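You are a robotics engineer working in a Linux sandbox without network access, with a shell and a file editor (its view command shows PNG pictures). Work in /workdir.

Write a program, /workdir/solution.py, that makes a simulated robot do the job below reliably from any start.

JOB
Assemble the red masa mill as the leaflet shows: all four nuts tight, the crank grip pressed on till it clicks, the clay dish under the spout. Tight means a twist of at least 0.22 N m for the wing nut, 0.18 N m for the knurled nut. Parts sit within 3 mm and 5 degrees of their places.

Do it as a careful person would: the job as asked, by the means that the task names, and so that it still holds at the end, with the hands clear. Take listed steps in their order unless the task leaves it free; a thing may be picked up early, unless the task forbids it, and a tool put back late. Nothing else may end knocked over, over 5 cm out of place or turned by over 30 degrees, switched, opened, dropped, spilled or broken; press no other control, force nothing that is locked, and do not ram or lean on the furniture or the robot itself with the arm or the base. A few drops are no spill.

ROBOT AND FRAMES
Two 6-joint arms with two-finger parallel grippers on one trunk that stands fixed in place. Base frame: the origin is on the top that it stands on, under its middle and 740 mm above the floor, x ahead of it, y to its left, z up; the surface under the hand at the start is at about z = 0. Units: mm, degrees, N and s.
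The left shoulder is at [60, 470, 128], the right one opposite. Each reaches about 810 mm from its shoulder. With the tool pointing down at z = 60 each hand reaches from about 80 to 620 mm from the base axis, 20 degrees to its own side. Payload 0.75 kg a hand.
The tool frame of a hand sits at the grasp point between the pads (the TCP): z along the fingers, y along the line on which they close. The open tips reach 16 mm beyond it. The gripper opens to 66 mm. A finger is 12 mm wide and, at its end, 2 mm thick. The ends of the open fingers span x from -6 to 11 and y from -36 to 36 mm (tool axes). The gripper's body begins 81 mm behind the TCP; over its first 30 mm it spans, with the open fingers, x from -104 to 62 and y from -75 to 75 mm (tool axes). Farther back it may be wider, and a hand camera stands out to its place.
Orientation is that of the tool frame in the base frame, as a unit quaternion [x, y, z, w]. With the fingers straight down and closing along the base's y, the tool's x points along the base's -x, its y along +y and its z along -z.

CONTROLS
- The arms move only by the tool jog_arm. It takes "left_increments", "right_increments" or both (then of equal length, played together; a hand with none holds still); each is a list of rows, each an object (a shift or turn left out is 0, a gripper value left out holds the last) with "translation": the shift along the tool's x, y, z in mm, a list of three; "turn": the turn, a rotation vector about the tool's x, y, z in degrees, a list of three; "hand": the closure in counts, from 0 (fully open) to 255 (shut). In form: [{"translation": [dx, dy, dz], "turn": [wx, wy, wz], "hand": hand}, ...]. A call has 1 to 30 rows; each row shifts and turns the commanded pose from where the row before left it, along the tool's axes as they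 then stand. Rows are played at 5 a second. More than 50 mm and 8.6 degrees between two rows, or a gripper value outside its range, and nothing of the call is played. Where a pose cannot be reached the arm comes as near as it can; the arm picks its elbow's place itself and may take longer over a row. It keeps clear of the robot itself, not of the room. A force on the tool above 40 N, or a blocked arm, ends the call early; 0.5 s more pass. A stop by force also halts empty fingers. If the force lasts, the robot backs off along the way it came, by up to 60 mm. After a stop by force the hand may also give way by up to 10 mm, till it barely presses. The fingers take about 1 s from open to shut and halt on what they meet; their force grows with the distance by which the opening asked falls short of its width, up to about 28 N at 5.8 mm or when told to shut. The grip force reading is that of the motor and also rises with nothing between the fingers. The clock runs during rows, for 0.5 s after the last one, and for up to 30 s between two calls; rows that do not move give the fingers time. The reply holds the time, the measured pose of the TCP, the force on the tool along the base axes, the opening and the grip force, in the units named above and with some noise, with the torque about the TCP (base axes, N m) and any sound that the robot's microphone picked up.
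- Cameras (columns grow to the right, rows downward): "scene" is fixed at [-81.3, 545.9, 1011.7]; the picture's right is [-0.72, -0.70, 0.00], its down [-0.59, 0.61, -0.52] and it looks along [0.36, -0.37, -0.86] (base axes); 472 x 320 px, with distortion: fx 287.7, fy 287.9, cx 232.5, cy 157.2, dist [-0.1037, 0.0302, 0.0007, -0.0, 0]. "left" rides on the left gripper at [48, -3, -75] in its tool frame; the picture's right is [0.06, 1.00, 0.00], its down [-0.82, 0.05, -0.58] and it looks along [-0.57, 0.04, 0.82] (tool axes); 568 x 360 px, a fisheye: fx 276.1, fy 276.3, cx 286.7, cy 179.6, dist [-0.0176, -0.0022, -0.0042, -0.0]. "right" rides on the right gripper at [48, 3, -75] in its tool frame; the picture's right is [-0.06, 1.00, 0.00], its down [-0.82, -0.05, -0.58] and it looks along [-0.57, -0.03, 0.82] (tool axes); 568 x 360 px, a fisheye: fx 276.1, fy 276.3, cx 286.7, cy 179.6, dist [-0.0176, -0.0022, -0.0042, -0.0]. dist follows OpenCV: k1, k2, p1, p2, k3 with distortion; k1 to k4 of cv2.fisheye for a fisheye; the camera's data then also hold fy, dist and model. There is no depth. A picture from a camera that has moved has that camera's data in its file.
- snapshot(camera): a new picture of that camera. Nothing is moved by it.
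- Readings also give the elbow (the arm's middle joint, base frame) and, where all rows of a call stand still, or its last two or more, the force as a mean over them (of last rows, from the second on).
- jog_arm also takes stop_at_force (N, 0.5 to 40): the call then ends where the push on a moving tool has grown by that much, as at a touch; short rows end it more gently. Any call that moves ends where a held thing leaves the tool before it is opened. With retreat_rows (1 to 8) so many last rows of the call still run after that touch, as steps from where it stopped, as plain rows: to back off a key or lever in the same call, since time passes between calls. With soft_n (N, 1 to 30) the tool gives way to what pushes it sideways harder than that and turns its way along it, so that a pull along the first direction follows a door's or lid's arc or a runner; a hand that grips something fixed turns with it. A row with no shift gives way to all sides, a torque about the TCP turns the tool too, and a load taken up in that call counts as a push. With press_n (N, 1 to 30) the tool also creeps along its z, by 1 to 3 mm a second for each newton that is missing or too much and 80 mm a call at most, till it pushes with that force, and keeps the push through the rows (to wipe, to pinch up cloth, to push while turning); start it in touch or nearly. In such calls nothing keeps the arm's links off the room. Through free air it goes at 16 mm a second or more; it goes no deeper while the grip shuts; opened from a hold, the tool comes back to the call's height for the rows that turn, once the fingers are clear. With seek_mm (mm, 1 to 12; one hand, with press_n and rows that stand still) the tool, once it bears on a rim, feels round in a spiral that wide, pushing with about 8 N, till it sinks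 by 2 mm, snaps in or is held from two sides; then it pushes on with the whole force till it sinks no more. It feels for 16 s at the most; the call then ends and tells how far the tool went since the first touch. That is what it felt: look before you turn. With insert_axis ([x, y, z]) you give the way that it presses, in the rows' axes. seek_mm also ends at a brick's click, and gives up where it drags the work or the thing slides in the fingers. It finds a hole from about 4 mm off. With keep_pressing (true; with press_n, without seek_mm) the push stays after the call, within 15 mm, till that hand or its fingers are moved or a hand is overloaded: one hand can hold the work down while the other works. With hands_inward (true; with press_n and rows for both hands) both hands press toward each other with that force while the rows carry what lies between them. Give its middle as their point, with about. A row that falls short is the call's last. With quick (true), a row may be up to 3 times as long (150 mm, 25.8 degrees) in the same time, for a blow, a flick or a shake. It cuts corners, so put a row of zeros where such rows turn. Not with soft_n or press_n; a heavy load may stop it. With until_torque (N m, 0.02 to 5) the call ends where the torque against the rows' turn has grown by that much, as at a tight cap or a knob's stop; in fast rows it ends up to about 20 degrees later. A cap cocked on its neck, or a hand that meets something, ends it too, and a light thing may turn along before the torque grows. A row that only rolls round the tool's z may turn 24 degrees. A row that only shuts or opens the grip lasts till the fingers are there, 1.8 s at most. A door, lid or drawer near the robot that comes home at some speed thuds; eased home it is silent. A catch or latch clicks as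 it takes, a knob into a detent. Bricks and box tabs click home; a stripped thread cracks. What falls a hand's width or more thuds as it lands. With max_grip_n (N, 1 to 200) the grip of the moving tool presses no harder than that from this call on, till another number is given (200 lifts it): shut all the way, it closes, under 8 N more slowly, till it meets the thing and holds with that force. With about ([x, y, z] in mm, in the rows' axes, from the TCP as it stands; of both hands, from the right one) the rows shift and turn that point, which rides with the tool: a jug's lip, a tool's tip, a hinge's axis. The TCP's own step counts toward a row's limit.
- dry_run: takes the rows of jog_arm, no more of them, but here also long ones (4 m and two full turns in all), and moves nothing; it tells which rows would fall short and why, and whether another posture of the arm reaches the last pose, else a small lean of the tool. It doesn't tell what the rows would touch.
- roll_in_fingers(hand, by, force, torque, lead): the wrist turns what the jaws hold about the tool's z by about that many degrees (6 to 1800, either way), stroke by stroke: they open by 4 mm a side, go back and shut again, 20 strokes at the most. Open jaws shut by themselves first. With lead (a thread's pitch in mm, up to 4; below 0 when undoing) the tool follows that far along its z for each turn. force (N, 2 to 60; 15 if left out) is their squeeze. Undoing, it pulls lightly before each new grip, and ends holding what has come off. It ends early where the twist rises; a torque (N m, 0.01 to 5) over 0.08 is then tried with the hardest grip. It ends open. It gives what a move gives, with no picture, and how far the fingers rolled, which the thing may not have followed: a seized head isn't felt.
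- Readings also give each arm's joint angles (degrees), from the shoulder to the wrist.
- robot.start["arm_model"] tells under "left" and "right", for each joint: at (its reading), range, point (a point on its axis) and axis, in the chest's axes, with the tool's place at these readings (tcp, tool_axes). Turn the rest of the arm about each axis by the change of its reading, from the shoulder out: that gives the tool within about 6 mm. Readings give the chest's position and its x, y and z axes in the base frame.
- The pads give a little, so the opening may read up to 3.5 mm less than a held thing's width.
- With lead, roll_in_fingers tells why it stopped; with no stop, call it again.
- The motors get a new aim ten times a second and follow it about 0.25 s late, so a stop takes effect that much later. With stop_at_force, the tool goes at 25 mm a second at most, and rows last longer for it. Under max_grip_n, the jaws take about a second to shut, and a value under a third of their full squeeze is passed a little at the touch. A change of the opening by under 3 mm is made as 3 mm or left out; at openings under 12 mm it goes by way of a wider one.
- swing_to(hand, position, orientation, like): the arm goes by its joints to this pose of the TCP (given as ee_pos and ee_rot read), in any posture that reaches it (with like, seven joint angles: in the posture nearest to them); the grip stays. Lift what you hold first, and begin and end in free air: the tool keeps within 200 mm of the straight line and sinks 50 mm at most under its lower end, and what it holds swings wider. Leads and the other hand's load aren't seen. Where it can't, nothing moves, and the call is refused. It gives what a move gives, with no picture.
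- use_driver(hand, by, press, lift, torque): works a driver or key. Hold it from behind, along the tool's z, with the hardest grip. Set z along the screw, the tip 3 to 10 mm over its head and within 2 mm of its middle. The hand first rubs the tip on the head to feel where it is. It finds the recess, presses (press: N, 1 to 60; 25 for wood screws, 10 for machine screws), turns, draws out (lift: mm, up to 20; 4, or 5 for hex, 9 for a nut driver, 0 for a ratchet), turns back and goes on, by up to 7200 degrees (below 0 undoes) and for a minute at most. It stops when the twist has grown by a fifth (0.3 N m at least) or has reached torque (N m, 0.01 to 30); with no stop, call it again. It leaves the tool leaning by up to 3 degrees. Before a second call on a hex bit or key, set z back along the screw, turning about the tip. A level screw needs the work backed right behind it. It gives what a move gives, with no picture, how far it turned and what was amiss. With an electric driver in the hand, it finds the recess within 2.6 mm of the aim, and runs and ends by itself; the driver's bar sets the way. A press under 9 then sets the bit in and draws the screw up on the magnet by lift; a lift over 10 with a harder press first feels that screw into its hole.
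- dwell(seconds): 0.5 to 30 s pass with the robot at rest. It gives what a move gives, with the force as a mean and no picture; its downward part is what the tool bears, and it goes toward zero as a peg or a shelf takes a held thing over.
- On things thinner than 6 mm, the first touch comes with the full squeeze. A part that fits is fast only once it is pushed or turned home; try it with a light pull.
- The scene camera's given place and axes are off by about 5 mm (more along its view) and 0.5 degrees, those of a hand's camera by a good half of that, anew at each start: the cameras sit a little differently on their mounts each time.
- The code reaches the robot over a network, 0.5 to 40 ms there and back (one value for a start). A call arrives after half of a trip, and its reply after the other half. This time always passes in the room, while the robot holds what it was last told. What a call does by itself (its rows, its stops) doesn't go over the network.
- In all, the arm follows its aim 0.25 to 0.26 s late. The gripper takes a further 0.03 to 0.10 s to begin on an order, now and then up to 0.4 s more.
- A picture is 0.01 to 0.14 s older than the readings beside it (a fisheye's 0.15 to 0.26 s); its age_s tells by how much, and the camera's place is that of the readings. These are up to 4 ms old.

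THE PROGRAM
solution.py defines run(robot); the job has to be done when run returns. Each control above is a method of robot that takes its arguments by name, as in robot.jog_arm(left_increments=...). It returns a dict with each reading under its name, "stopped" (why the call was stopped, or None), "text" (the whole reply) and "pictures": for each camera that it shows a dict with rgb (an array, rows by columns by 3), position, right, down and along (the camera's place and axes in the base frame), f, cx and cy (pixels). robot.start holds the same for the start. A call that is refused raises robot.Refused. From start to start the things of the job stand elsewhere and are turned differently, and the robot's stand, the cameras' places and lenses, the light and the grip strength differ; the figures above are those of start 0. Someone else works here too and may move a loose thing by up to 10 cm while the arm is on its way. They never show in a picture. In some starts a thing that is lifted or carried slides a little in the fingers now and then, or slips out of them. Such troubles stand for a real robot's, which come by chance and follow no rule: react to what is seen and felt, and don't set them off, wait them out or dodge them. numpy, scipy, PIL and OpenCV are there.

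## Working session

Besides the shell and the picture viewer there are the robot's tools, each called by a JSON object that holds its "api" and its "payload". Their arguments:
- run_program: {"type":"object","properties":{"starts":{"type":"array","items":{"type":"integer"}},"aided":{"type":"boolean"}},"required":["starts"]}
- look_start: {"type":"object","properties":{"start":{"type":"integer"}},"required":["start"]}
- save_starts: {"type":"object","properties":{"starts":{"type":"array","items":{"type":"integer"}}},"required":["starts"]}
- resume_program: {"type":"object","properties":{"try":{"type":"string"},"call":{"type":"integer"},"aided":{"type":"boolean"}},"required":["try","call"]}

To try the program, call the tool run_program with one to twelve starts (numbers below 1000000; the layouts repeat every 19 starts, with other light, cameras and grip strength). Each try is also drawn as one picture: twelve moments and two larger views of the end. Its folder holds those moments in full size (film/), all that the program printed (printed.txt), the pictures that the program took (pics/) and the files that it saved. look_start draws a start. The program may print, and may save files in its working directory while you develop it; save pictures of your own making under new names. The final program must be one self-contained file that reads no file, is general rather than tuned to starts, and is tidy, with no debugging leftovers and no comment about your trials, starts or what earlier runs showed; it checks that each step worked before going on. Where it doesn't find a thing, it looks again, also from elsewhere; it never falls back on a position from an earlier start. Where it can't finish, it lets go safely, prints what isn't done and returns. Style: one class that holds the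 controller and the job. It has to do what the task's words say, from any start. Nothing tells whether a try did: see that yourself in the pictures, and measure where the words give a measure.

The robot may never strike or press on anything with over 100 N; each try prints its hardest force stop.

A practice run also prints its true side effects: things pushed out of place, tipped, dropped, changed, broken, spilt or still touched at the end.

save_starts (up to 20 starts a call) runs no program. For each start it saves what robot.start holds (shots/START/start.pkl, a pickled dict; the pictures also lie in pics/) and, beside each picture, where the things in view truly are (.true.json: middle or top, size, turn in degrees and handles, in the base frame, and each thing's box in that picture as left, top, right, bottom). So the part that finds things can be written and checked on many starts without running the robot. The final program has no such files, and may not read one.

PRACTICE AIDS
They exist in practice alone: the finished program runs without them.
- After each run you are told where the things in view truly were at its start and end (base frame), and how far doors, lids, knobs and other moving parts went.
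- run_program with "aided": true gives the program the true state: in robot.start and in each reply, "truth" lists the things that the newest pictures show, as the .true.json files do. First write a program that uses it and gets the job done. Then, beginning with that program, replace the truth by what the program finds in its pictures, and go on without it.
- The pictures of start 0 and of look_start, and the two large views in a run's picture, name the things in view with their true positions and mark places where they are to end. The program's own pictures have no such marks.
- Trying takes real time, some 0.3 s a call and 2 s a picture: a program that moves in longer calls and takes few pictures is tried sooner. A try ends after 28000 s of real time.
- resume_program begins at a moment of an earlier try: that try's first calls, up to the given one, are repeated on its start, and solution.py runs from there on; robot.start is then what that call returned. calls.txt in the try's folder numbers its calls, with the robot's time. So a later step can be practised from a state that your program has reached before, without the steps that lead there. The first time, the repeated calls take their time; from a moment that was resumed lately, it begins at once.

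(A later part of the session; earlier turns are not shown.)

```bash
cd /workdir; sed -n 1,470p src/g_job.py
```

```text
# ----------------------------------------------------------------------------------------------
# The controller and the job.
# ----------------------------------------------------------------------------------------------

ROOMY = 16.0      # mm kept clear around a hand that travels
TALLEST = 200.0   # nothing on the table is higher; the hands stay above it till they have seen the table
FAR = 40.0        # gaps wider than this count alike
LEAFLET = loft((0, 535, 760, 125, 600), (275, 670, 700, 125, 600))    # the corner that the leaflet leans in
TABLE = (40, -420), (700, 660)     # the part of the table that the hands can reach
ON_TABLE = spread(3, 3, 1.5, 0.4, 0.4, 4)   # the doubt about a part that was just found,
IN_HAND = spread(1.5, 1.5, 1.5, 2, 2, 3)    # about one that was just taken,
SEATED = spread(0.5, 0.5, 0.7, 0.3, 0.3, 2)   # and about one that was just fitted


class Trouble(Exception):
    """A step did not go as it should."""


@dataclasses.dataclass(order=True)
class Way:
    """How an arm takes a thing to a goal, over which it lets go by the drop. Ways compare by their cost."""

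    cost: float
    arm: Arm = dataclasses.field(default=None, compare=False)
    grip: Grip = dataclasses.field(default=None, compare=False)
    goal: np.ndarray = dataclasses.field(default=None, compare=False)
    drop: float = 0
    final: bool = True


def span(a, b):
    """Roughly how far a hand's parts move between two poses."""
    return max(np.linalg.norm(a[:3, 3] - b[:3, 3]), 4.5 * np.linalg.norm(rotation_vector(inverse(a) @ b)) / DEG)


def closure(width):
    return int(round(255 * (1 - np.clip(width / OPEN, 0, 1))))


class MillAssembler:
    def __init__(self, robot):
        self.robot, self.reply = robot, robot.start
        self.left, self.right = self.arms = [Arm(side, robot.start) for side in ('left', 'right')]
        self.things = make_things()
        self.named = {thing.name: thing for thing in self.things}
        self.mill = self.named['mill']
        self.belief = Belief([(arm, name) for arm in self.arms for name in ('offsets', 'mount', 'bias')]
                             + [(thing, 'place') for thing in self.things])
        self.floor = TALLEST
        self.fixtures = Shape().turned([(45, 0), (45, 700)], (-10, 0)).solid(LEAFLET).cloud(12)

    def other(self, arm):
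        return self.right if arm is self.left else self.left

    # Moving ------------------------------------------------------------------------------------

    def order(self, control, **arguments):
        self.reply = getattr(self.robot, control)(**arguments)
        for arm in self.arms:
            arm.read(self.reply)
        return self.reply

    def take_over(self, arm, aim=None):
        """Sets the arm's command, by default to where the arm stands, so that later rows start from a known pose."""
        aim = arm.joints + arm.lags(arm.joints)[0] if aim is None else aim
        tool = arm.forward(aim)
        self.order('swing_to', hand=arm.side, position=tool[:3, 3].tolist(),
                   orientation=Rotation.from_matrix(tool[:3, :3]).as_quat().tolist(), like=np.insert(aim, 2, 0).tolist())
        arm.aim = aim

    @staticmethod
    def rows(arm, aims):
        """The rows that lead the command through these joint aims."""
        rows, tools = [], [arm.forward(aim) for aim in [arm.aim, *aims]]
        for a, b in zip(tools, tools[1:]):
            count = int(span(a, b) // 38) + 1
            for i in range(count):
                step = to_twist(inverse(between(a, b, i / count)) @ between(a, b, (i + 1) / count))
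                rows.append({'translation': step[:3].tolist(), 'turn': (step[3:] / DEG).tolist()})
        return rows

    def play(self, arm, aims, width=None, rest=0, **options):
        rows = self.rows(arm, aims) + [{'translation': [0, 0, 0]} for _ in range(rest)]
        if width is not None:
            rows[0]['hand'] = closure(width)
        arm.aim = aims[-1] if len(aims) else arm.aim
        for first in range(0, len(rows), 30):
            reply = self.order('jog_arm', **{arm.side + '_increments': rows[first:first + 30]}, **options)
            if reply['stopped'] or 'out of reach' in reply['text']:
                self.take_over(arm)
                raise Trouble(f"the {arm.side} arm stopped: {reply['stopped'] or 'out of reach'}")

    def glide(self, arm, way, pace, rest=0, lead=None):
        """Follows joint waypoints at a pace in mm a row, leading each joint by its friction and sag.

        With a lead the tool is taken to be in touch, so that falling short teaches nothing about the sag."""
        way = np.array([arm.joints, *way])
        tools = [arm.forward(joints) for joints in way]
        lengths = np.array([span(a, b) + 1e-3 for a, b in zip(tools, tools[1:])])
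        middles = np.cumsum(lengths) - lengths / 2
        limits = np.r_[np.broadcast_to(pace, len(lengths)), 5, 5]
        paces = np.sqrt((limits ** 2 + 16 * abs(middles[:, None] - np.r_[middles, 0, lengths.sum()])).min(1))
        clock = np.r_[0, np.cumsum(lengths / paces)]
        times = np.linspace(0, clock[-1], int(np.ceil(clock[-1])) + 1)
        samples = np.transpose([np.interp(times, clock, column) for column in way.T])
        extra = np.zeros(6) if lead is None else lead
        sag, play = arm.lags(arm.joints)
        side, aims = np.clip((arm.aim - arm.joints - sag) / play, -1, 1), []
        for before, joints in zip(samples, samples[1:]):
            side, (sag, play) = np.clip(side + (joints - before) / 0.06, -1, 1), arm.lags(joints)
            aims.append(joints + sag + side * play + extra)
        self.play(arm, aims, rest=rest)
        if lead is None:
            arm.sag = arm.sag + 0.25 * np.clip(way[-1] - arm.joints, -1, 1) * (abs(side) == 1)

    @staticmethod
    def line(arm, start, end):
        """Joint waypoints along a straight line; None where some of it is out of reach."""
        count = int(span(start, end) // 8) + 1
        way = [arm.joints_for(between(start, end, (i + 1) / count), 0) for i in range(count)]
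        return None if any(joints is None for joints in way) else way

    def slide(self, arm, tool, pace=10, **options):
        way = self.line(arm, arm.tool(), tool)
        if way is None:
            raise Trouble(f'the {arm.side} arm cannot reach along its way')
        self.glide(arm, way, pace, **options)

    def set_fingers(self, arm, width):
        self.play(arm, [], width, rest=1)

    # Keeping clear -----------------------------------------------------------------------------

    def obstacles(self, arm, without=(), more=()):
        clouds = [carry(thing.where(), thing.fine) for thing in self.things
                  if thing.place is not None and thing.holder is not arm and thing not in without]
        clouds += [] if self.other(arm) in without else [self.other(arm).cloud(self.other(arm).joints)]
        return cKDTree(np.vstack([*clouds, *more, self.fixtures]), balanced_tree=False, compact_nodes=False)

    @staticmethod
    def gap(obstacles, points, limit=FAR):
        return min(obstacles.query(points, distance_upper_bound=limit)[0].min(), limit)

    def hand_gap(self, arm, obstacles, joints, width, step=4, limit=FAR):
        """The room around the hand and arm. Fingertips need less of it than the rest."""
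        cloud = hand_cloud(round(width), step)
        points = carry(arm.tool(joints), cloud)
        gaps = np.minimum(obstacles.query(points, distance_upper_bound=limit)[0], points[:, 2] - self.floor)
        gaps += np.clip(cloud[:, 2] / 2, 0, 6) * (gaps > 1.8)
        return min(gaps.min(), limit, self.gap(obstacles, arm.links(joints)[:24], limit + 35) - 35)

    def load_gap(self, arm, obstacles, joints):
        if arm.load is None:
            return FAR
        points = carry(arm.tool(joints) @ arm.load.place, arm.load.coarse)
        return min(self.gap(obstacles, points), points[:, 2].min())

    def gaps(self, arm, obstacles, joints, width):
        return np.array([self.hand_gap(arm, obstacles, joints, width, limit=ROOMY + 3), self.load_gap(arm, obstacles, joints)])

    def leg(self, arm, obstacles, joints, width, way):
        """Waypoints along a straight line, each with its room, until there is enough room or the line is blocked."""
        start, widest, steps = arm.tool(joints), self.gaps(arm, obstacles, joints, width), []
        for distance in range(6, 260, 6):
            joints = arm.joints_for(shifted(start, way * distance), 0)
            if joints is None:
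                break
            gaps = self.gaps(arm, obstacles, joints, width)
            if (gaps < np.where(widest > 4, 2.2, 0)).any():
                break
            steps.append((joints, gaps.min()))
            widest[0] = max(widest[0], gaps[0] - 1)
            if gaps.min() >= ROOMY:
                break
        return steps

    def way_out(self, arm, obstacles, joints, width):
        """Waypoints from a tight place to where there is room to travel; None if there is no such way."""
        first, start = self.gaps(arm, obstacles, joints, width), arm.tool(joints)
        if first.min() >= ROOMY:
            return []
        back, home = -start[:3, 2], unit((arm.shoulder - start[:3, 3]) * (1, 1, 0))
        corners = [[]] if first.min() > 6 else []
        for way in [UP] if first[1] < 6 else [UP, back] if arm.load else [back, UP]:
            steps = self.leg(arm, obstacles, joints, width, way)
            if steps and steps[-1][1] >= ROOMY:
                return [step[0] for step in steps]
            corners = [steps[:end] for end in range(len(steps), 0, -3) if steps[end - 1][1] > 6][:3] + corners
        for steps, way in itertools.product(corners, (UP + home, home, *(UP / 2 + direction(heading(home) + turn) for turn in (70, -70)))):
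            steps = steps + self.leg(arm, obstacles, steps[-1][0] if steps else joints, width, unit(way))
            if steps and steps[-1][1] >= ROOMY:
                return [step[0] for step in steps]
        return None

    def crossing(self, arm, obstacles, start, end, width):
        """Waypoints and their room on the straight way between two postures; None if it is not clear."""
        count = int(max(span(arm.forward(start), arm.forward(end)), 6 * abs(end - start).max()) // 15) + 1
        way, gaps = np.linspace(start, end, count + 1)[1:], []
        for joints in way:
            gaps.append(min(self.hand_gap(arm, obstacles, joints, width, 8), self.load_gap(arm, obstacles, joints)))
            if gaps[-1] < ROOMY - 3 or joints[4] < 8:
                return None
        return list(zip(way, gaps))

    def route(self, arm, obstacles, start, end, width):
        """A clear way between two roomy postures: straight, else over raised or drawn-in ones."""
        def detour(joints, up, inward):
            wrist = arm.links(joints)[0] - arm.shoulder
            moved = wrist + UP * up - inward * unit(wrist * (1, 1, 0))
            return arm.joints_for(shifted(arm.tool(joints), moved * min(1, 580 / np.linalg.norm(moved)) - wrist))

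        middle = (start + end) / 2
        shifts = [(up, inward) for up in (0, 40, 80, 140, 210, 280) for inward in (0, 70, 150)][1:]
        options = [[]] + [[detour(joints, *shift)] for shift in shifts for joints in (middle, start, end)]
        options += [[detour(start, *a), detour(end, *b)] for a in shifts[2::2] for b in shifts[2::2]]
        options = [[start, *vias, end] for vias in options if all(via is not None for via in vias)]
        crossing = functools.lru_cache(None)(lambda a, b: self.crossing(arm, obstacles, np.array(a), np.array(b), width))
        for stops in sorted(options, key=lambda stops: (abs(np.diff(stops, axis=0)) * (3, 3, 2, 1, 1, 1)).max(1).sum()):
            legs = list(zip(map(tuple, stops), map(tuple, stops[1:])))
            if all(crossing(*leg) for leg in legs):
                return [point for leg in legs for point in crossing(*leg)]
        return None

    def leave(self, arm):
        """Takes a hand out of a tight place."""
        out = self.way_out(arm, self.obstacles(arm), arm.joints, arm.width)
        if out is None:
            raise Trouble(f'the {arm.side} hand finds no way out')
        if out:
            self.glide(arm, out, 12)

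    def travel(self, arm, tool, width=None, rest=1):
        """Takes the tool to a pose anywhere, clear of everything that is known."""
        if width is not None and abs(width - arm.width) > 3:
            self.leave(arm)
            self.set_fingers(arm, width)
        obstacles, goal = self.obstacles(arm), arm.joints_for(tool, 0)
        if goal is None or self.hand_gap(arm, obstacles, goal, arm.width) < 1.5:
            raise Trouble(f'the {arm.side} arm cannot reach its goal')
        out, back = (self.way_out(arm, obstacles, joints, arm.width) for joints in (arm.joints, goal))
        middle = None
        if out is not None and back is not None:
            middle = self.route(arm, obstacles, ([arm.joints] + out)[-1], ([goal] + back)[-1], arm.width)
        if middle is None:
            raise Trouble(f'the {arm.side} arm finds no clear way')
        way = out + [joints for joints, _ in middle] + ([goal] + back)[-2::-1]
        self.glide(arm, way, [12] * len(out) + [np.clip(gap, 12, 34) for _, gap in middle] + [12] * len(back), rest)
        arm.bias = np.eye(4)
        self.belief.reset((arm, 'bias'), spread(0.6, 0.6, 0.6, 0.15, 0.15, 0.15))

    # Seeing ------------------------------------------------------------------------------------

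    def snapshot(self, arm):
        """A picture with the arm, joints and opening that it was taken with."""
        picture = self.robot.snapshot(camera=arm.side)['pictures'][arm.side]
        arm.joints = arm.matched(arm.joints, 0.5, camera_pose(picture) @ inverse(arm.given_mount), 0.02)
        return picture, arm, arm.joints, arm.width

    @staticmethod
    def view(snapshot):
        picture, arm, joints, width = snapshot
        view = View(picture, arm, joints)
        for polygon in finger_covers(width):
            view.cover(carry(inverse(arm.mount), polygon))
        return view

    @staticmethod
    def arm_terms(arm, joints, frame, sign):
        """How the arm's errors move its tool, as a twist in this frame."""
        return [((arm, 'offsets'), sign * adjoint(inverse(frame)) @ arm.twists(joints + arm.offsets)),
                ((arm, 'bias'), sign * adjoint(inverse(frame) @ arm.tool(joints)))]

    def dependence(self, view, thing):
        """How all the unknowns move a thing as this view shows it."""
        arm, place = view.arm, thing.where()
        terms = [((thing, 'place'), np.eye(6)), ((arm, 'mount'), -adjoint(inverse(place) @ view.eye()))]
        terms += self.arm_terms(arm, view.joints, place, -1)
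        if thing.holder:
            terms += self.arm_terms(thing.holder, thing.holder.joints, place, 1)
        return self.belief.dependence(terms)

    def hiders(self, view, thing):
        """The shapes, in the camera's frame, that may stand before a thing."""
        eye, into, other = view.eye()[:3, 3], inverse(view.eye()), self.other(view.arm)
        way = thing.where()[:3, 3] - eye
        hiders = [(hand_shape(round(other.width)), into @ other.tool())]
        for near in self.things:
            if near is not thing and near.place is not None:
                off = near.where()[:3, 3] - eye
                if np.linalg.norm(off - way * np.clip(off @ way / (way @ way), 0, 1)) < near.size + thing.size:
                    hiders.append((near.shape, into @ near.where()))
        return hiders

    def locate(self, view, thing, least=0.35):
        """Looks for a thing where it is believed to be, and improves all beliefs if it is seen there."""
        expected, dependence = inverse(view.eye()) @ thing.where(), self.dependence(view, thing)
        fit = view.fit(thing.shape, expected, self.belief.doubt(dependence), self.hiders(view, thing))
        if fit is None or fit.support < least or self.belief.surprise(dependence, *fit.evidence(expected)) > 5:
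            return None
        self.belief.update(dependence, *fit.evidence(expected))
        return fit

    def look(self, arms, things):
        """Takes a picture with each hand and returns the things that were seen."""
        views = [self.view(self.snapshot(arm)) for arm in arms]
        return {thing for thing in things for view in views if self.locate(view, thing)}

    def believe(self, thing, place, doubt, holder=None):
        if thing.holder:
            thing.holder.load = None
        thing.place, thing.holder = place, holder
        if holder:
            holder.load = thing
        self.belief.reset((thing, 'place'), doubt)

    @staticmethod
    def viewpoint(arm, target, distance, azimuth, lean, roll=0):
        """The tool pose whose camera has the target at this distance, ahead of the fingertips."""
        sight = unit((-0.3, 0, 0.95))
        axes = tool_axes(azimuth, lean) @ rotation(sight * roll * DEG)
        return pose(target - axes @ (arm.mount[:3, 3] + sight * distance), axes)

    def bearing(self, arm, point):
        return heading(point - arm.shoulder)

    def park(self, arm):
        home = pose(arm.shoulder * (1, 1, 0) + 260 * direction(-15 * np.sign(arm.shoulder[1])) + UP * 290,
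                    tool_axes(-15 * np.sign(arm.shoulder[1]), 20))
        if span(arm.tool(), home) > 30:
            self.travel(arm, home, rest=0)

    # Searching ---------------------------------------------------------------------------------

    @staticmethod
    def nearest(views, point, count):
        """The views that show a point from closest by."""
        showing = [view for view in views if view.shows(carry(inverse(view.eye()), [point]))[0]]
        return sorted(showing, key=lambda view: np.linalg.norm(view.eye()[:3, 3] - point))[:count]

    def support(self, views, thing):
        """How well the nearest views bear out that a thing is about where it is believed to be."""
        doubt = spread(1.5, 1.5, 0.3, 0.1, 0.1, 2)
        fits = [view.fit(thing.shape, inverse(view.eye()) @ thing.place, doubt, self.hiders(view, thing), 2)
                for view in self.nearest(views, thing.place[:3, 3] + UP * 15, 3)]
        return np.mean([fit.support for fit in fits if fit] or [0])

    def put(self, thing, place):
        """Takes a thing to stand here, with whatever still rides on it, and returns them all."""
        self.believe(thing, place, ON_TABLE)
        riders = [rider for rider in self.things if rider.stand and rider.stand[0] == thing.name]
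        for rider in riders:
            self.believe(rider, None if place is None else place @ rider.stand[1], ON_TABLE)
        return [thing] + riders

    def search(self, snapshots, things, low, high):
        """Seeks things on a patch of the table, the most telling first, and returns those not found."""
        views = [self.view(snapshot) for snapshot in snapshots]
        for view in views:
            view.blot(carry(inverse(view.eye()) @ self.mill.place, self.mill.fine))
        plan = Plan(views, low, high)
        plan.free[(plan.places > LEAFLET[0, :2] + (10, 0)).all(2)] = 0
        for thing in things:
            self.put(thing, None)
        for thing in self.things:
            if thing.place is not None and not thing.holder:
                points = carry(thing.place, thing.fine)
                plan.strike(points[points[:, 2] < 45])
        for thing in sorted(things, key=lambda thing: TELLING.index(thing.name)):
            rated = [(score + np.mean([self.support(views, each) for each in self.put(thing, place)]), place)
                     for score, place in plan.candidates(thing, 4)]
            rating, place = max(rated, key=lambda entry: entry[0])
            for each in self.put(thing, place if rating > 1.05 else None):
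                if each.place is not None:
                    for view in self.nearest(views, place[:3, 3] + UP * 15, 3):
                        self.locate(view, each)
                    plan.strike(carry(each.place, each.fine))
        return [thing for thing in things if thing.place is None]

    # Calibrating -------------------------------------------------------------------------------

    def learn_mount(self, snapshot):
        """The fingers show in their own camera's picture and tell how it sits on the hand."""
        picture, arm, joints, width = snapshot
        dependence, expected = self.belief.dependence([((arm, 'mount'), -adjoint(arm.mount))]), inverse(arm.mount)
        fit = View(picture, arm, joints).fit(finger_edges(width), expected, self.belief.doubt(dependence))
        if fit and fit.support > 0.6:
            self.belief.update(dependence, *fit.evidence(expected))

    def doubt_arms(self, share):
        for arm in self.arms:
            self.belief.reset((arm, 'offsets'), np.diag(share * np.array([1.3, 0.5, 0.5, 3, 3, 3])) ** 2)
            self.belief.reset((arm, 'mount'), share ** 2 * spread(2.5, 2.5, 4, 0.3, 0.3, 0.3))

    def learn_from_mill(self, snapshot):
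        arm = snapshot[1]
        self.belief.reset((arm, 'bias'), spread(0.3, 0.3, 0.3, 0.08, 0.08, 0.08))
        fit = self.locate(self.view(snapshot), self.mill, 0.45)
        arm.bias = np.eye(4)
        return fit

    def photograph(self, arm, target, distance, turn=0, leans=(-10, 5, 20, 35), roll=0):
        """A snapshot of the target from the nearest viewpoint like this that has room; None if none has."""
        obstacles = self.obstacles(arm)
        for farther, lean in itertools.product((0, 30, 60, 100, 140), leans):
            tool = self.viewpoint(arm, target, distance + farther, self.bearing(arm, target) + turn, lean, roll)
            joints = arm.joints_for(tool, 6)
            if joints is not None and self.hand_gap(arm, obstacles, joints, arm.width, 8) > ROOMY + 4:
                self.travel(arm, tool, rest=2)
                return self.snapshot(arm)
        return None

    def survey(self):
        """Pictures of the whole table, from above."""
        targets = {self.right: [(220, -60), (370, -90), (540, -160), (350, -290), (190, -270)],
                   self.left: [(440, 520), (260, 470), (440, 300), (250, 260), (230, 70), (380, 110)]}
        snapshots = []
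        for arm in (self.right, self.left):
            self.park(self.other(arm))
            snapshots += [self.photograph(arm, np.array([*target, 0.0]), 310) for target in targets[arm]]
        return [snapshot for snapshot in snapshots if snapshot]

    def find_mill(self, snapshots):
        """The mill is the largest red patch."""
        patches = []
        for snapshot in snapshots:
            red, green, blue = np.moveaxis(cv2.blur(np.asarray(snapshot[0]['rgb'], np.float32), (3, 3)) + 8, 2, 0)
            mask = (red > 1.4 * green) & (red > 1.3 * blue) & (green < 1.3 * blue)
            _, _, stats, middles = cv2.connectedComponentsWithStats(mask.astype(np.uint8))
            patches += [(area, middle, snapshot) for area, middle in zip(stats[1:, 4], middles[1:])]
        for _, middle, snapshot in sorted(patches, key=lambda patch: -patch[0])[:4]:
            view, fits = self.view(snapshot), []
            spot = view.spot(middle, 65)
            for yaw in (0, 12, -12):
                self.believe(self.mill, upright(*spot[:2], 0, yaw), spread(15, 15, 0.01, 0.01, 0.01, 4))
                doubt = self.belief.doubt(self.dependence(view, self.mill))
                fit = view.fit(self.mill.shape, inverse(view.eye()) @ self.mill.place, doubt, keep=10)
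                fits += [fit] if fit else []
            best = max(fits, key=lambda fit: fit.support, default=None)
            if best and best.support > 0.45:
                place = view.eye() @ best.place
                self.believe(self.mill, upright(*place[:2, 3], 0, yaw_of(place)), spread(20, 20, 0.01, 0.01, 0.01, 4))
                self.belief.update(self.dependence(view, self.mill), *best.evidence(inverse(view.eye()) @ self.mill.place))
                return
        raise Trouble('the mill is not in sight')

    def calibrate(self, snapshots):
        """Finds each arm's joint and camera errors from pictures of the mill, which is bolted down."""
        looks = {self.left: [(260, 35, 25, 40), (260, -20, 30, -45), (250, 10, 0, 85), (250, 10, 5, -80), (280, 15, 42, 0),
                             (230, 20, 0, 0)],
                 self.right: [(340, 0, 35, 0), (320, -25, 40, 35), (320, 20, 40, -40), (330, 0, 35, 80), (330, 0, 35, -80),
                              (400, -5, 45, 0)]}
        for arm in self.arms:
            self.park(self.other(arm))
            for distance, turn, lean, roll in looks[arm]:
                snapshot = self.photograph(arm, carry(self.mill.place, (0, 0, 80)), distance, turn, (lean, lean + 8), roll)
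                if snapshot:
                    snapshots.append(snapshot)
                    self.learn_from_mill(snapshot)
        for share in (0.5, 0.3):
            self.doubt_arms(share)
            self.belief.reset((self.mill, 'place'), spread(3, 3, 0.01, 0.01, 0.01, 0.5))
            for arm in self.arms:
                for snapshot in [snapshot for snapshot in snapshots if snapshot[1] is arm][:3]:
                    self.learn_mount(snapshot)
            seen = [snapshot[1] for snapshot in snapshots if self.learn_from_mill(snapshot)]
        if min(seen.count(arm) for arm in self.arms) < 4:
            raise Trouble('the mill does not show clearly enough')
        self.doubt_arms(0)
```

```bash
cd /workdir; sed -n 470,920p src/g_job.py
```

```text
        self.doubt_arms(0)
        self.belief.reset((self.mill, 'place'), np.zeros((6, 6)))

    def get_ready(self):
        for arm in self.arms:
            self.take_over(arm)
        self.doubt_arms(1)
        snapshots = self.survey()
        for arm in self.arms:
            self.learn_mount(next(snapshot for snapshot in snapshots if snapshot[1] is arm))
        self.find_mill(snapshots)
        self.calibrate(snapshots)
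        return snapshots

    # Choosing grips ----------------------------------------------------------------------------

    def strain(self, arm, obstacles, tool, width):
        """What speaks against a tool pose: little room and awkward joints. Infinite where it cannot be."""
        joints = arm.joints_for(tool, 4)
        gap = 0 if joints is None else self.hand_gap(arm, obstacles, joints, width, 3, 12)
        if gap < 2.5:
            return np.inf
        return 250 / gap ** 2 - 1.7 + (joints[3] / 70) ** 2 + (joints[5] / 130) ** 4 + (37 / joints[2]) ** 4 + (22 / joints[4]) ** 4

    @staticmethod
    def headroom(obstacles, thing, place):
        """How far a thing has to be raised from a place to be free of all that is beside it and through it."""
        points = np.vstack([carry(place, thing.fine), place[:3, 3]])
        beside = cKDTree(points[:, :2]).query(obstacles.data[:, :2], distance_upper_bound=12)[0] < 12
        return max(obstacles.data[beside & (obstacles.data[:, 2] < 260), 2].max(initial=0) - place[2, 3], 0) + ROOMY

    def landing(self, arm, obstacles, tool, width, rise, drop):
        """The strain of setting a thing down, and how far above its goal it has to be let go."""
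        if arm.joints_for(raised(tool, rise), 1) is None:
            return np.inf, 0
        worst, best = 0, (np.inf, 0)
        for height in np.r_[np.arange(0, drop + 1, 4), np.arange(drop + 6, rise, 8)][::-1]:
            worst = max(worst, self.strain(arm, obstacles, raised(tool, height), width + 7))
            if worst == np.inf:
                break
            best = min(best, (worst + height / 4, height)) if height <= drop else best
        return best

    def choose(self, arm, thing, start, goals, drop=0):
        """The best way for an arm to take a thing from its start to one of the goals."""
        obstacles, best, landings = self.obstacles(arm, [thing, self.other(arm)]), Way(np.inf), {}
        rise = self.headroom(obstacles, thing, goals[0])
        takes = [(grip.cost + self.strain(arm, obstacles, start @ grip.tool, grip.width + 12), grip) for grip in thing.grips]
        for cost, grip in sorted(takes, key=lambda take: take[0]):
            if cost >= best.cost:
                break
            if self.way_out(arm, obstacles, arm.joints_for(start @ grip.tool), grip.width + 12) is None:
                continue
            for goal in goals:
                key = np.round(goal @ grip.tool + 1e-4, 2).tobytes()
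                if key not in landings:
                    landings[key] = self.landing(arm, obstacles, goal @ grip.tool, grip.width, rise, drop)
                if cost + landings[key][0] < best.cost:
                    best = Way(cost + landings[key][0], arm, grip, goal, landings[key][1])
        return best

    def seat_of(self, thing, height=0):
        """Where a part belongs, or a place straight over that."""
        return self.named[thing.onto].place @ thing.seat @ upright(0, 0, height, thing.turn)

    @staticmethod
    def lying(thing):
        """Where a thing lies, taken as level on its support; a round one as not turned."""
        return upright(*thing.place[:2, 3], thing.stand[1][2, 3] if thing.stand else thing.rest, yaw_of(thing.place) * bool(thing.period))

    def restaging(self, arm, thing, goals):
        """The best way for an arm to put a thing on a free spot from which the left hand can take it to its seat."""
        obstacles, start, spots, best = self.obstacles(arm, [thing, self.other(arm)]), self.lying(thing), [], Way(np.inf)
        takes = [grip for grip in thing.grips if self.strain(arm, obstacles, start @ grip.tool, grip.width + 12) < 30]
        for x, y, yaw in itertools.product(range(200, 330, 20), range(-160, 340, 20), range(0, thing.period or 1, 30)):
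            spot = upright(x, y, 0, yaw)
            room = self.gap(obstacles, carry(spot, thing.coarse), 50) if takes else 0
            if room > 12:
                costs = [next((grip.cost for grip in grips if hand.joints_for(spot @ grip.tool, 5) is not None), np.inf)
                         for hand, grips in ((arm, takes if thing.period else thing.grips), (self.left, thing.grips))]
                spots.append((sum(costs) - room / 10 + np.hypot(x - 250, y) / 100, spot))
        for _, spot in sorted(spots, key=lambda spot: spot[0])[:60:3]:
            onward = self.choose(self.left, thing, spot, goals, thing.drop)
            if onward.cost < best.cost:
                way = self.choose(arm, thing, start, [spun(spot, turn) for turn in ((0,) if thing.period else ROUND)], 4)
                best = min(best, dataclasses.replace(way, cost=way.cost + onward.cost + 3, final=False))
                if best.cost < 12 + onward.drop / 4:
                    break
        return best

    def plan(self, thing):
        """The best way to bring a part to its seat: by either hand, or by way of a better spot on the table."""
        thing.turn = 0
        goals, best = [spun(self.seat_of(thing), turn) for turn in thing.turns], Way(np.inf)
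        if thing.name == 'crank':
            goals = [min(goals, key=lambda goal: abs(wrap(yaw_of(goal) - yaw_of(self.mill.place) - CRANK_YAW)))]
        for arm, handicap in zip(self.arms, (0, 3)):
            if best.cost > 8 + best.drop / 4:
                way = self.choose(arm, thing, self.lying(thing), goals, thing.drop)
                best = min(best, dataclasses.replace(way, cost=way.cost + handicap))
        for arm in self.arms:
            if best.final and best.cost > 12 + best.drop / 4 and thing.name != 'spindle':
                best = min(best, self.restaging(arm, thing, goals))
        if best.arm is None:
            raise Trouble(f'no hand can bring the {thing.name} to its place')
        thing.turn = yaw_of(inverse(self.seat_of(thing)) @ best.goal) * best.final
        return best

    # Taking ------------------------------------------------------------------------------------

    def steer(self, arm, point, target, within, tries=6):
        """Corrects with few joints until this point of the tool is close to a target."""
        for _ in range(tries):
            at = carry(arm.tool(), point)
            if np.linalg.norm((target - at) * (1, 1, 0.5)) < within:
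                break
            turns = np.linalg.pinv(arm.levers(arm.joints, at).T * (1, 1, 0.3, 0, 1, 0)) @ (target - at)
            self.glide(arm, [arm.joints + turns * (1, 1, 0.3, 0, 1, 0)], 3, rest=1)

    def settle(self, arm, tool, point, within=0.5, tries=6):
        """Moves to a pose, with most care for this point of the tool."""
        if span(arm.tool(), tool) > 3:
            self.slide(arm, tool, 6, rest=1)
        self.steer(arm, point, carry(tool, point), within, tries)

    def orient(self, view, thing):
        """Turns the belief about a thing to where its straight edges match the picture best."""
        place, scores = inverse(view.eye()) @ thing.where(), {}
        for turn in np.arange(-thing.period / 2, thing.period / 2, 3):
            points, tangents = view.visible(thing.shape, spun(place, turn))
            if len(points) >= 12:
                scores[turn] = view.refine(points, tangents, spun(place, turn), spun(place, turn), spread(*[0.3] * 6), (3, 2.5)).support
        thing.place = spun(thing.place, max(scores, key=scores.get, default=0))

    def sight(self, arm, thing):
        """A close look at a thing on the table; True if it is about where it was believed to be."""
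        view = self.view(self.snapshot(arm))
        self.believe(thing, thing.place if thing.period else upright(*thing.place[:3, 3]), ON_TABLE)
        if not self.locate(view, thing):
            return False
        if thing.name in ('grinding plate', 'worm'):
            self.orient(view, thing)
            self.believe(thing, thing.place, ON_TABLE)
            self.locate(view, thing)
        return True

    def hover(self, arm, tool, width):
        """A pose on the way in to a tool pose, from which the camera sees what the fingers will meet."""
        obstacles = self.obstacles(arm)
        out = self.way_out(arm, obstacles, arm.joints_for(tool, 0), width)
        if not out:
            raise Trouble(f'the {arm.side} hand finds no way in')
        last = arm.tool(out[-1])
        farther = shifted(tool, 42 * unit(last[:3, 3] - tool[:3, 3]))
        joints = arm.joints_for(farther)
        return farther if len(out) < 7 and joints is not None and self.hand_gap(arm, obstacles, joints, width) > ROOMY else last

    def close_in(self, arm, tool, width):
        """From the hover over a thing: goes in and shuts the fingers on it."""
        self.settle(arm, shifted(tool, 14 * unit(arm.tool()[:3, 3] - tool[:3, 3])), PINCH[:3, 3], 1.5)
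        self.settle(arm, tool, PINCH[:3, 3], 0.9, 14)
        self.set_fingers(arm, 0)
        if not -5 < arm.width - width < 4 or arm.width < 0.5:
            raise Trouble(f'the {arm.side} fingers closed to {arm.width} mm, not to {width} mm')

    def grasp(self, thing, way):
        """Takes hold of a thing, lifts it a little and looks how it is held."""
        arm, tool = way.arm, upright(*thing.place[:3, 3], yaw_of(thing.place) * bool(thing.period)) @ way.grip.tool
        self.close_in(arm, tool, way.grip.width)
        off = inverse(arm.tool()) @ tool
        self.believe(thing, pose(off[:3, 3] * (1, 0, 1), off[:3, :3]) @ inverse(way.grip.tool), IN_HAND, arm)
        thing.stand, thing.rest = None, 0
        self.slide(arm, raised(arm.tool(), 24), 6, rest=2)
        if not self.look([arm], [thing]):
            raise Trouble(f'the {thing.name} does not show in the hand')

    def let_go(self, arm, thing, place, doubt):
        self.set_fingers(arm, min(arm.width + 8, OPEN))
        self.believe(thing, place, doubt)

    def set_down(self, arm, thing, spot, drop):
        self.travel(arm, raised(spot, 24) @ inverse(thing.place))
        self.look([arm], [thing])
        self.slide(arm, raised(spot, -1) @ inverse(thing.place), 5, rest=1, lead=np.zeros(6))
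        self.let_go(arm, thing, spot, ON_TABLE)
        self.leave(arm)

    def find(self, arm, thing):
        """Looks again for a thing that is not where it was: first around there, then all over the table."""
        sought = self.named[thing.stand[0]] if thing.stand else thing
        if thing.place is not None:
            spot = thing.where()[:3, 3] * (1, 1, 0)
            snapshots = [self.photograph(arm, spot, 290, turn) for turn in (-20, 20)]
            if not self.search([snapshot for snapshot in snapshots if snapshot], [sought], spot[:2] - 180, spot[:2] + 180):
                return
        if self.search(self.survey(), [sought], *TABLE):
            raise Trouble(f'the {thing.name} is nowhere to be seen')

    def fetch(self, thing):
        """Gets a part into the hand that will fit it, and returns that way."""
        for _ in range(8):
            if thing.place is None:
                self.find(self.left, thing)
            way, start = self.plan(thing), self.lying(thing)
            self.park(self.other(way.arm))
            width = way.grip.width + 12
            self.travel(way.arm, self.hover(way.arm, start @ way.grip.tool, width), width, rest=2)
            if not self.sight(way.arm, thing):
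                self.find(way.arm, thing)
            elif span(start, self.lying(thing)) < 35:
                self.grasp(thing, way)
                if way.final:
                    return way
                self.set_down(way.arm, thing, way.goal, way.drop)
        raise Trouble(f'the {thing.name} does not stay where it is seen')

    # Fitting -----------------------------------------------------------------------------------

    def offset(self, thing):
        """A part's place as seen from its seat."""
        return inverse(self.seat_of(thing)) @ thing.where()

    def watch(self, arm, thing):
        """Sends the free hand to where its camera sees a held part from the side as it goes to its seat."""
        holder, lookouts = thing.holder, []
        places = [self.seat_of(thing, height) for height in (0, *thing.gates)]
        tools = [place @ inverse(thing.place) for place in places]
        postures = [holder.joints_for(tool, 0) for tool in tools]
        obstacles = self.obstacles(arm, more=[holder.cloud(joints) for joints in postures if joints is not None])
        target = np.mean([carry(place, thing.coarse.mean(0)) for place in places], axis=0)
        target = (target + carry(self.mill.place, (0, 0, 150))) / 2
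        for distance, turn, lean in itertools.product((230, 260, 290, 340, 400), (0, 20, -20, 40, -40), (45, 35, 25)):
            tool = self.viewpoint(arm, target, distance, self.bearing(arm, target) + turn, lean)
            joints = arm.joints_for(tool, 6)
            if joints is not None and self.hand_gap(arm, obstacles, joints, OPEN, 8) > ROOMY + 8:
                eye = carry(inverse(tools[-1]) @ tool, arm.mount[:3, 3])
                hidden = hand_shape(round(holder.width)).hides(carry(thing.place, thing.coarse), eye).mean()
                lookouts.append((4 * hidden + distance / 100 + abs(turn) / 50 - lean / 40, tool))
        if not lookouts:
            raise Trouble(f'the {arm.side} hand has no room to watch from')
        self.travel(arm, min(lookouts, key=lambda lookout: lookout[0])[1], OPEN)

    def check_hold(self, arm, thing):
        """Looks with both hands at the mill and at the held part, which may have shifted in the fingers."""
        views = [self.view(self.snapshot(each)) for each in (arm, self.other(arm))]
        self.belief.loosen((arm, 'bias'), spread(0.3, 0.3, 0.3, 0.05, 0.05, 0.05))
        for known, view in itertools.product(dict.fromkeys([self.mill, self.named[thing.onto]]), views):
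            self.locate(view, known)
        for shift in (0.3, 3):
            self.belief.loosen((thing, 'place'), shift ** 2 * spread(1, 1, 1, 1.7, 1.7, 1.7))
            if any([self.locate(view, thing) for view in views]):
                return
        raise Trouble(f'the {thing.name} does not show in the hand')

    def hold_over(self, arm, thing, height, within=0.5, aside=(0, 0)):
        self.settle(arm, self.seat_of(thing, height) @ upright(*aside) @ inverse(thing.place), thing.place[:3, 3], within)

    def lower(self, arm, thing, height, pace=4, aside=(0, 0)):
        """Lowers a held part towards a height over its seat, and returns the height that it gets to."""
        self.slide(arm, self.seat_of(thing, height) @ upright(*aside) @ inverse(thing.place), pace, rest=1, lead=np.zeros(6))
        return self.offset(thing)[2, 3]

    def descend(self, arm, thing, height):
        """Lowers a held part in stages, and stops where it is held up; returns the height that it gets to."""
        now = self.offset(thing)[2, 3]
        for stage in np.linspace(now, height, int(abs(now - height) // 14) + 2)[1:]:
            now = self.lower(arm, thing, stage, 6)
            if now > stage + 4:
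                return self.lower(arm, thing, now - 1)
        return now

    def enter(self, arm, thing, gate):
        """Feels a held part into a narrow fit, trying farther and farther from where the cameras put it."""
        for attempt in range(20):
            aside = 0.8 * np.sqrt(attempt) * direction(137.5 * attempt)[:2]
            if attempt % 4 == 0:
                self.hold_over(arm, thing, gate + 5, 1.0)
                self.check_hold(arm, thing)
            self.hold_over(arm, thing, gate + 4, aside=aside)
            if self.lower(arm, thing, gate - 7, aside=aside) < gate - 3:
                return
            self.lower(arm, thing, gate + 4, aside=aside)
        raise Trouble(f'the {thing.name} does not go in')

    def bring(self, arm, thing):
        rise = self.headroom(self.obstacles(arm, [self.other(arm)]), thing, self.seat_of(thing))
        self.travel(arm, self.seat_of(thing, rise) @ inverse(thing.place))
        self.watch(self.other(arm), thing)
        self.check_hold(arm, thing)

    def inspect(self, thing, height):
        """Looks with both hands whether a part that was let go sits at this height over its seat."""
        self.believe(thing, self.seat_of(thing, height), spread(1.5, 1.5, 4, 1.5, 1.5, 4))
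        return self.look(self.arms, [thing])

    def fit(self, thing):
        """Takes a part to its seat and lets go of it there."""
        way = self.fetch(thing)
        arm = way.arm
        self.bring(arm, thing)
        for gate in thing.gates:
            self.enter(arm, thing, gate)
        self.descend(arm, thing, way.drop or thing.perch - 2)
        self.let_go(arm, thing, self.seat_of(thing, thing.perch), SEATED)
        self.leave(arm)
        self.inspect(thing, thing.perch)
        thing.seated = True

    # Screwing ----------------------------------------------------------------------------------

    def wrench_posture(self, arm, nut, point, width, stroke):
        """The joints at which a stroke of the wrist around a point can begin, with the hand as upright as may be."""
        obstacles, best = self.obstacles(arm, [nut]), (np.inf, None)
        for lean, azimuth in [(0, 0), *itertools.product(range(4, 25, 4), range(0, 360, 15))]:
            joints = arm.joints_for(pose(point, tool_axes(azimuth, lean)) @ pose(-TIP), 1)
            if joints is not None and lean / 4 < best[0]:
                rolls = [np.r_[joints[:5], roll] for roll in range(-170, 171, 10)]
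                gaps = np.array([self.hand_gap(arm, obstacles, each, width, 4, 12) for each in rolls])
                for end in range(stroke // 10, len(rolls)):
                    cost = lean / 4 + 100 / max(gaps[end - stroke // 10:end + 1].min(), 0.1) ** 2 + (45 / joints[2]) ** 4
                    best = min(best, (cost, rolls[end]), key=lambda option: option[0])
        if best[0] > 15:
            raise Trouble(f'there is no room to turn the {nut.name}')
        return best[1]

    def roll(self, arm, width, end, step, shift=(0, 0, 0), **options):
        """Sets the fingers, then turns the wrist to an angle; returns why the call was stopped, or ''."""
        aim = np.r_[arm.aim[:5], end]
        aim[:3] += np.linalg.solve(arm.levers(arm.joints, arm.tool()[:3, 3])[:3].T, shift)
        first = self.rows(arm, [np.r_[aim[:5], arm.aim[5]]])[0]
        count = int(abs(end - arm.aim[5]) // step) + 1
        rows = [dict(first, hand=closure(width))] + [{'turn': [0, 0, (arm.aim[5] - end) / count]}] * count
        stopped = self.order('jog_arm', **{arm.side + '_increments': rows}, **options)['stopped'] or ''
        arm.aim = aim
        if 'force' in stopped:
            self.take_over(arm)
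            raise Trouble(f'the {arm.side} hand met something as it turned')
        if stopped:
            self.take_over(arm, np.r_[aim[:5], arm.joints[5]])
        return stopped

    def twist(self, arm):
        """The torque with which the hand turns clockwise about its own axis."""
        return np.dot(self.reply[arm.side + '_wrist_torque'], -arm.tool()[:3, 2])

    def stroke(self, arm, width, end, step, torque):
        """Turns clockwise to an angle of the wrist, and returns the twist there; ends early at a torque."""
        careful = 0
        for _ in range(40):
            if careful:
                self.roll(arm, width, max(arm.aim[5] - 4, end), 5)
                careful -= self.twist(arm) < torque / 2
            elif 'torque' in self.roll(arm, width, end, step, until_torque=0.7 * torque):
                careful = 4
            if self.twist(arm) >= torque or arm.aim[5] < end + 1:
                break
        return self.twist(arm)

    def find_wings(self, view, nut):
        into, doubt = inverse(view.eye()), spread(1, 1, 2.5, 0.3, 0.3, 8)
        fits = [view.fit(nut.shape, into @ spun(nut.place, turn), doubt, self.hiders(view, nut), 2) for turn in range(0, 180, 15)]
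        best = max(filter(None, fits), key=lambda fit: fit.support, default=None)
        if best and best.support > 0.35:
            nut.place = upright(*nut.place[:3, 3], yaw_of(view.eye() @ best.place))

    def straddle(self, arm, nut, point):
        """Puts the open fingers around a nut, and returns the posture from which strokes begin."""
        posture = self.wrench_posture(arm, nut, point, 42, 220)
        tool = arm.tool(posture)
        self.travel(arm, tool @ pose((0, 0, -26)), 42, rest=2)
        self.belief.loosen((arm, 'bias'), spread(0.3, 0.3, 0.3, 0.05, 0.05, 0.05))
        view = self.view(self.snapshot(arm))
        self.locate(view, self.mill)
        if nut.period:
            self.find_wings(view, nut)
        self.settle(arm, tool, TIP, 0.8, 10)
        self.take_over(arm)
        return posture

    def turn_wing_nut(self, nut, strokes, firmly):
        """Turns a wing nut by half turns: lightly, with half-open fingers as pins, or firmly, by its hub. True once it resists."""
        arm, point = self.left, self.seat_of(nut, 11)[:3, 3]
        self.park(self.right)
        posture = self.straddle(arm, nut, point)
        width, step, torque, slack = (0, 10, 0.55, 5) if firmly else (18, 24, 0.25, 35)
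        for _ in range(strokes):
            wings = heading(inverse(arm.tool(posture))[:3, :3] @ nut.place[:3, 0])
            self.roll(arm, 42, posture[5] - max(wrap(wings - 80, 180) + 80, 0), 24, 0.6 * (point - carry(arm.tool(), TIP)))
            if firmly:
                self.set_fingers(arm, 22)
                self.steer(arm, TIP + (2.5, 0, 0), point - 4 * UP, 0.8)
            twist = self.stroke(arm, width, posture[5] - 215, step, torque)
            nut.place = upright(*nut.place[:3, 3], heading(arm.tool()[:3, :3] @ direction(-slack - 40 * twist)))
            if firmly or twist >= torque:
                self.take_over(arm)
            if twist >= torque:
                break
        self.set_fingers(arm, 42)
        self.leave(arm)
        return twist >= torque

    def tighten_wing_nuts(self):
        """Runs all three nuts most of the way down, so that the plate stays level, and then goes round twice."""
        nuts = [thing for thing in self.things if thing.name == 'wing nut']
        for nut in nuts:
            self.turn_wing_nut(nut, 11, False)
            nut.place = raised(nut.place, -nut.perch)
        for nut in nuts + nuts:
            if not self.turn_wing_nut(nut, 8, True):
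                raise Trouble('a wing nut does not get tight')

    def take_crank(self, point, width):
        """The right hand takes the crank's end from the side and brings it level and into the leaflet's direction."""
        arm, crank = self.right, self.named['crank']
        self.park(self.left)
        obstacles, yaw = self.obstacles(arm), yaw_of(self.mill.place) + CRANK_YAW
        tools = [pose(carry(crank.place, point), tool_axes(yaw + turn, lean)) @ inverse(PINCH)
                 for turn in (0, -10, -20) for lean in (-55, -60)]
        tool = min(tools, key=lambda tool: self.strain(arm, obstacles, tool, width + 14))
        self.travel(arm, self.hover(arm, tool, width + 14), width + 14, rest=2)
        self.belief.loosen((crank, 'place'), spread(0.3, 0.3, 0.5, 1, 1, 2))
        self.look([arm], [self.mill, crank])
        self.close_in(arm, pose(carry(crank.place, point), tool[:3, :3]) @ inverse(PINCH), width)
        start, goal = crank.place, upright(*self.seat_of(crank)[:3, 3], yaw)
        level = upright(*goal[:3, 3], yaw_of(start))
        for place in [level] + [between(level, goal, share) for share in (1 / 3, 2 / 3, 1)]:
            self.slide(arm, pose(carry(place, point), tool[:3, :3]) @ inverse(PINCH), 6)
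        self.steer(arm, PINCH[:3, 3], carry(goal, point), 1.5)
        self.take_over(arm)
        self.believe(crank, goal, SEATED)

    def tighten_knurled_nut(self):
        """The right hand keeps the spindle from turning, by the crank, while the left one screws the nut down."""
        arm, nut = self.left, self.named['knurled nut']
        self.take_crank((110.5, 0, 21), 7)
        point = self.seat_of(nut, 12)[:3, 3]
        posture = self.straddle(arm, nut, point)
        for count in range(20):
            self.roll(arm, 40, posture[5], 24, 0.6 * (point - carry(arm.tool(), TIP)))
            self.steer(arm, TIP + (2.5, 0, 0), point, 2.5)
            twist = self.stroke(arm, 0, posture[5] - 215, 16, 0.4)
            self.take_over(arm)
            if twist > 0.25:
                break
        else:
            raise Trouble('the knurled nut does not get tight')
```

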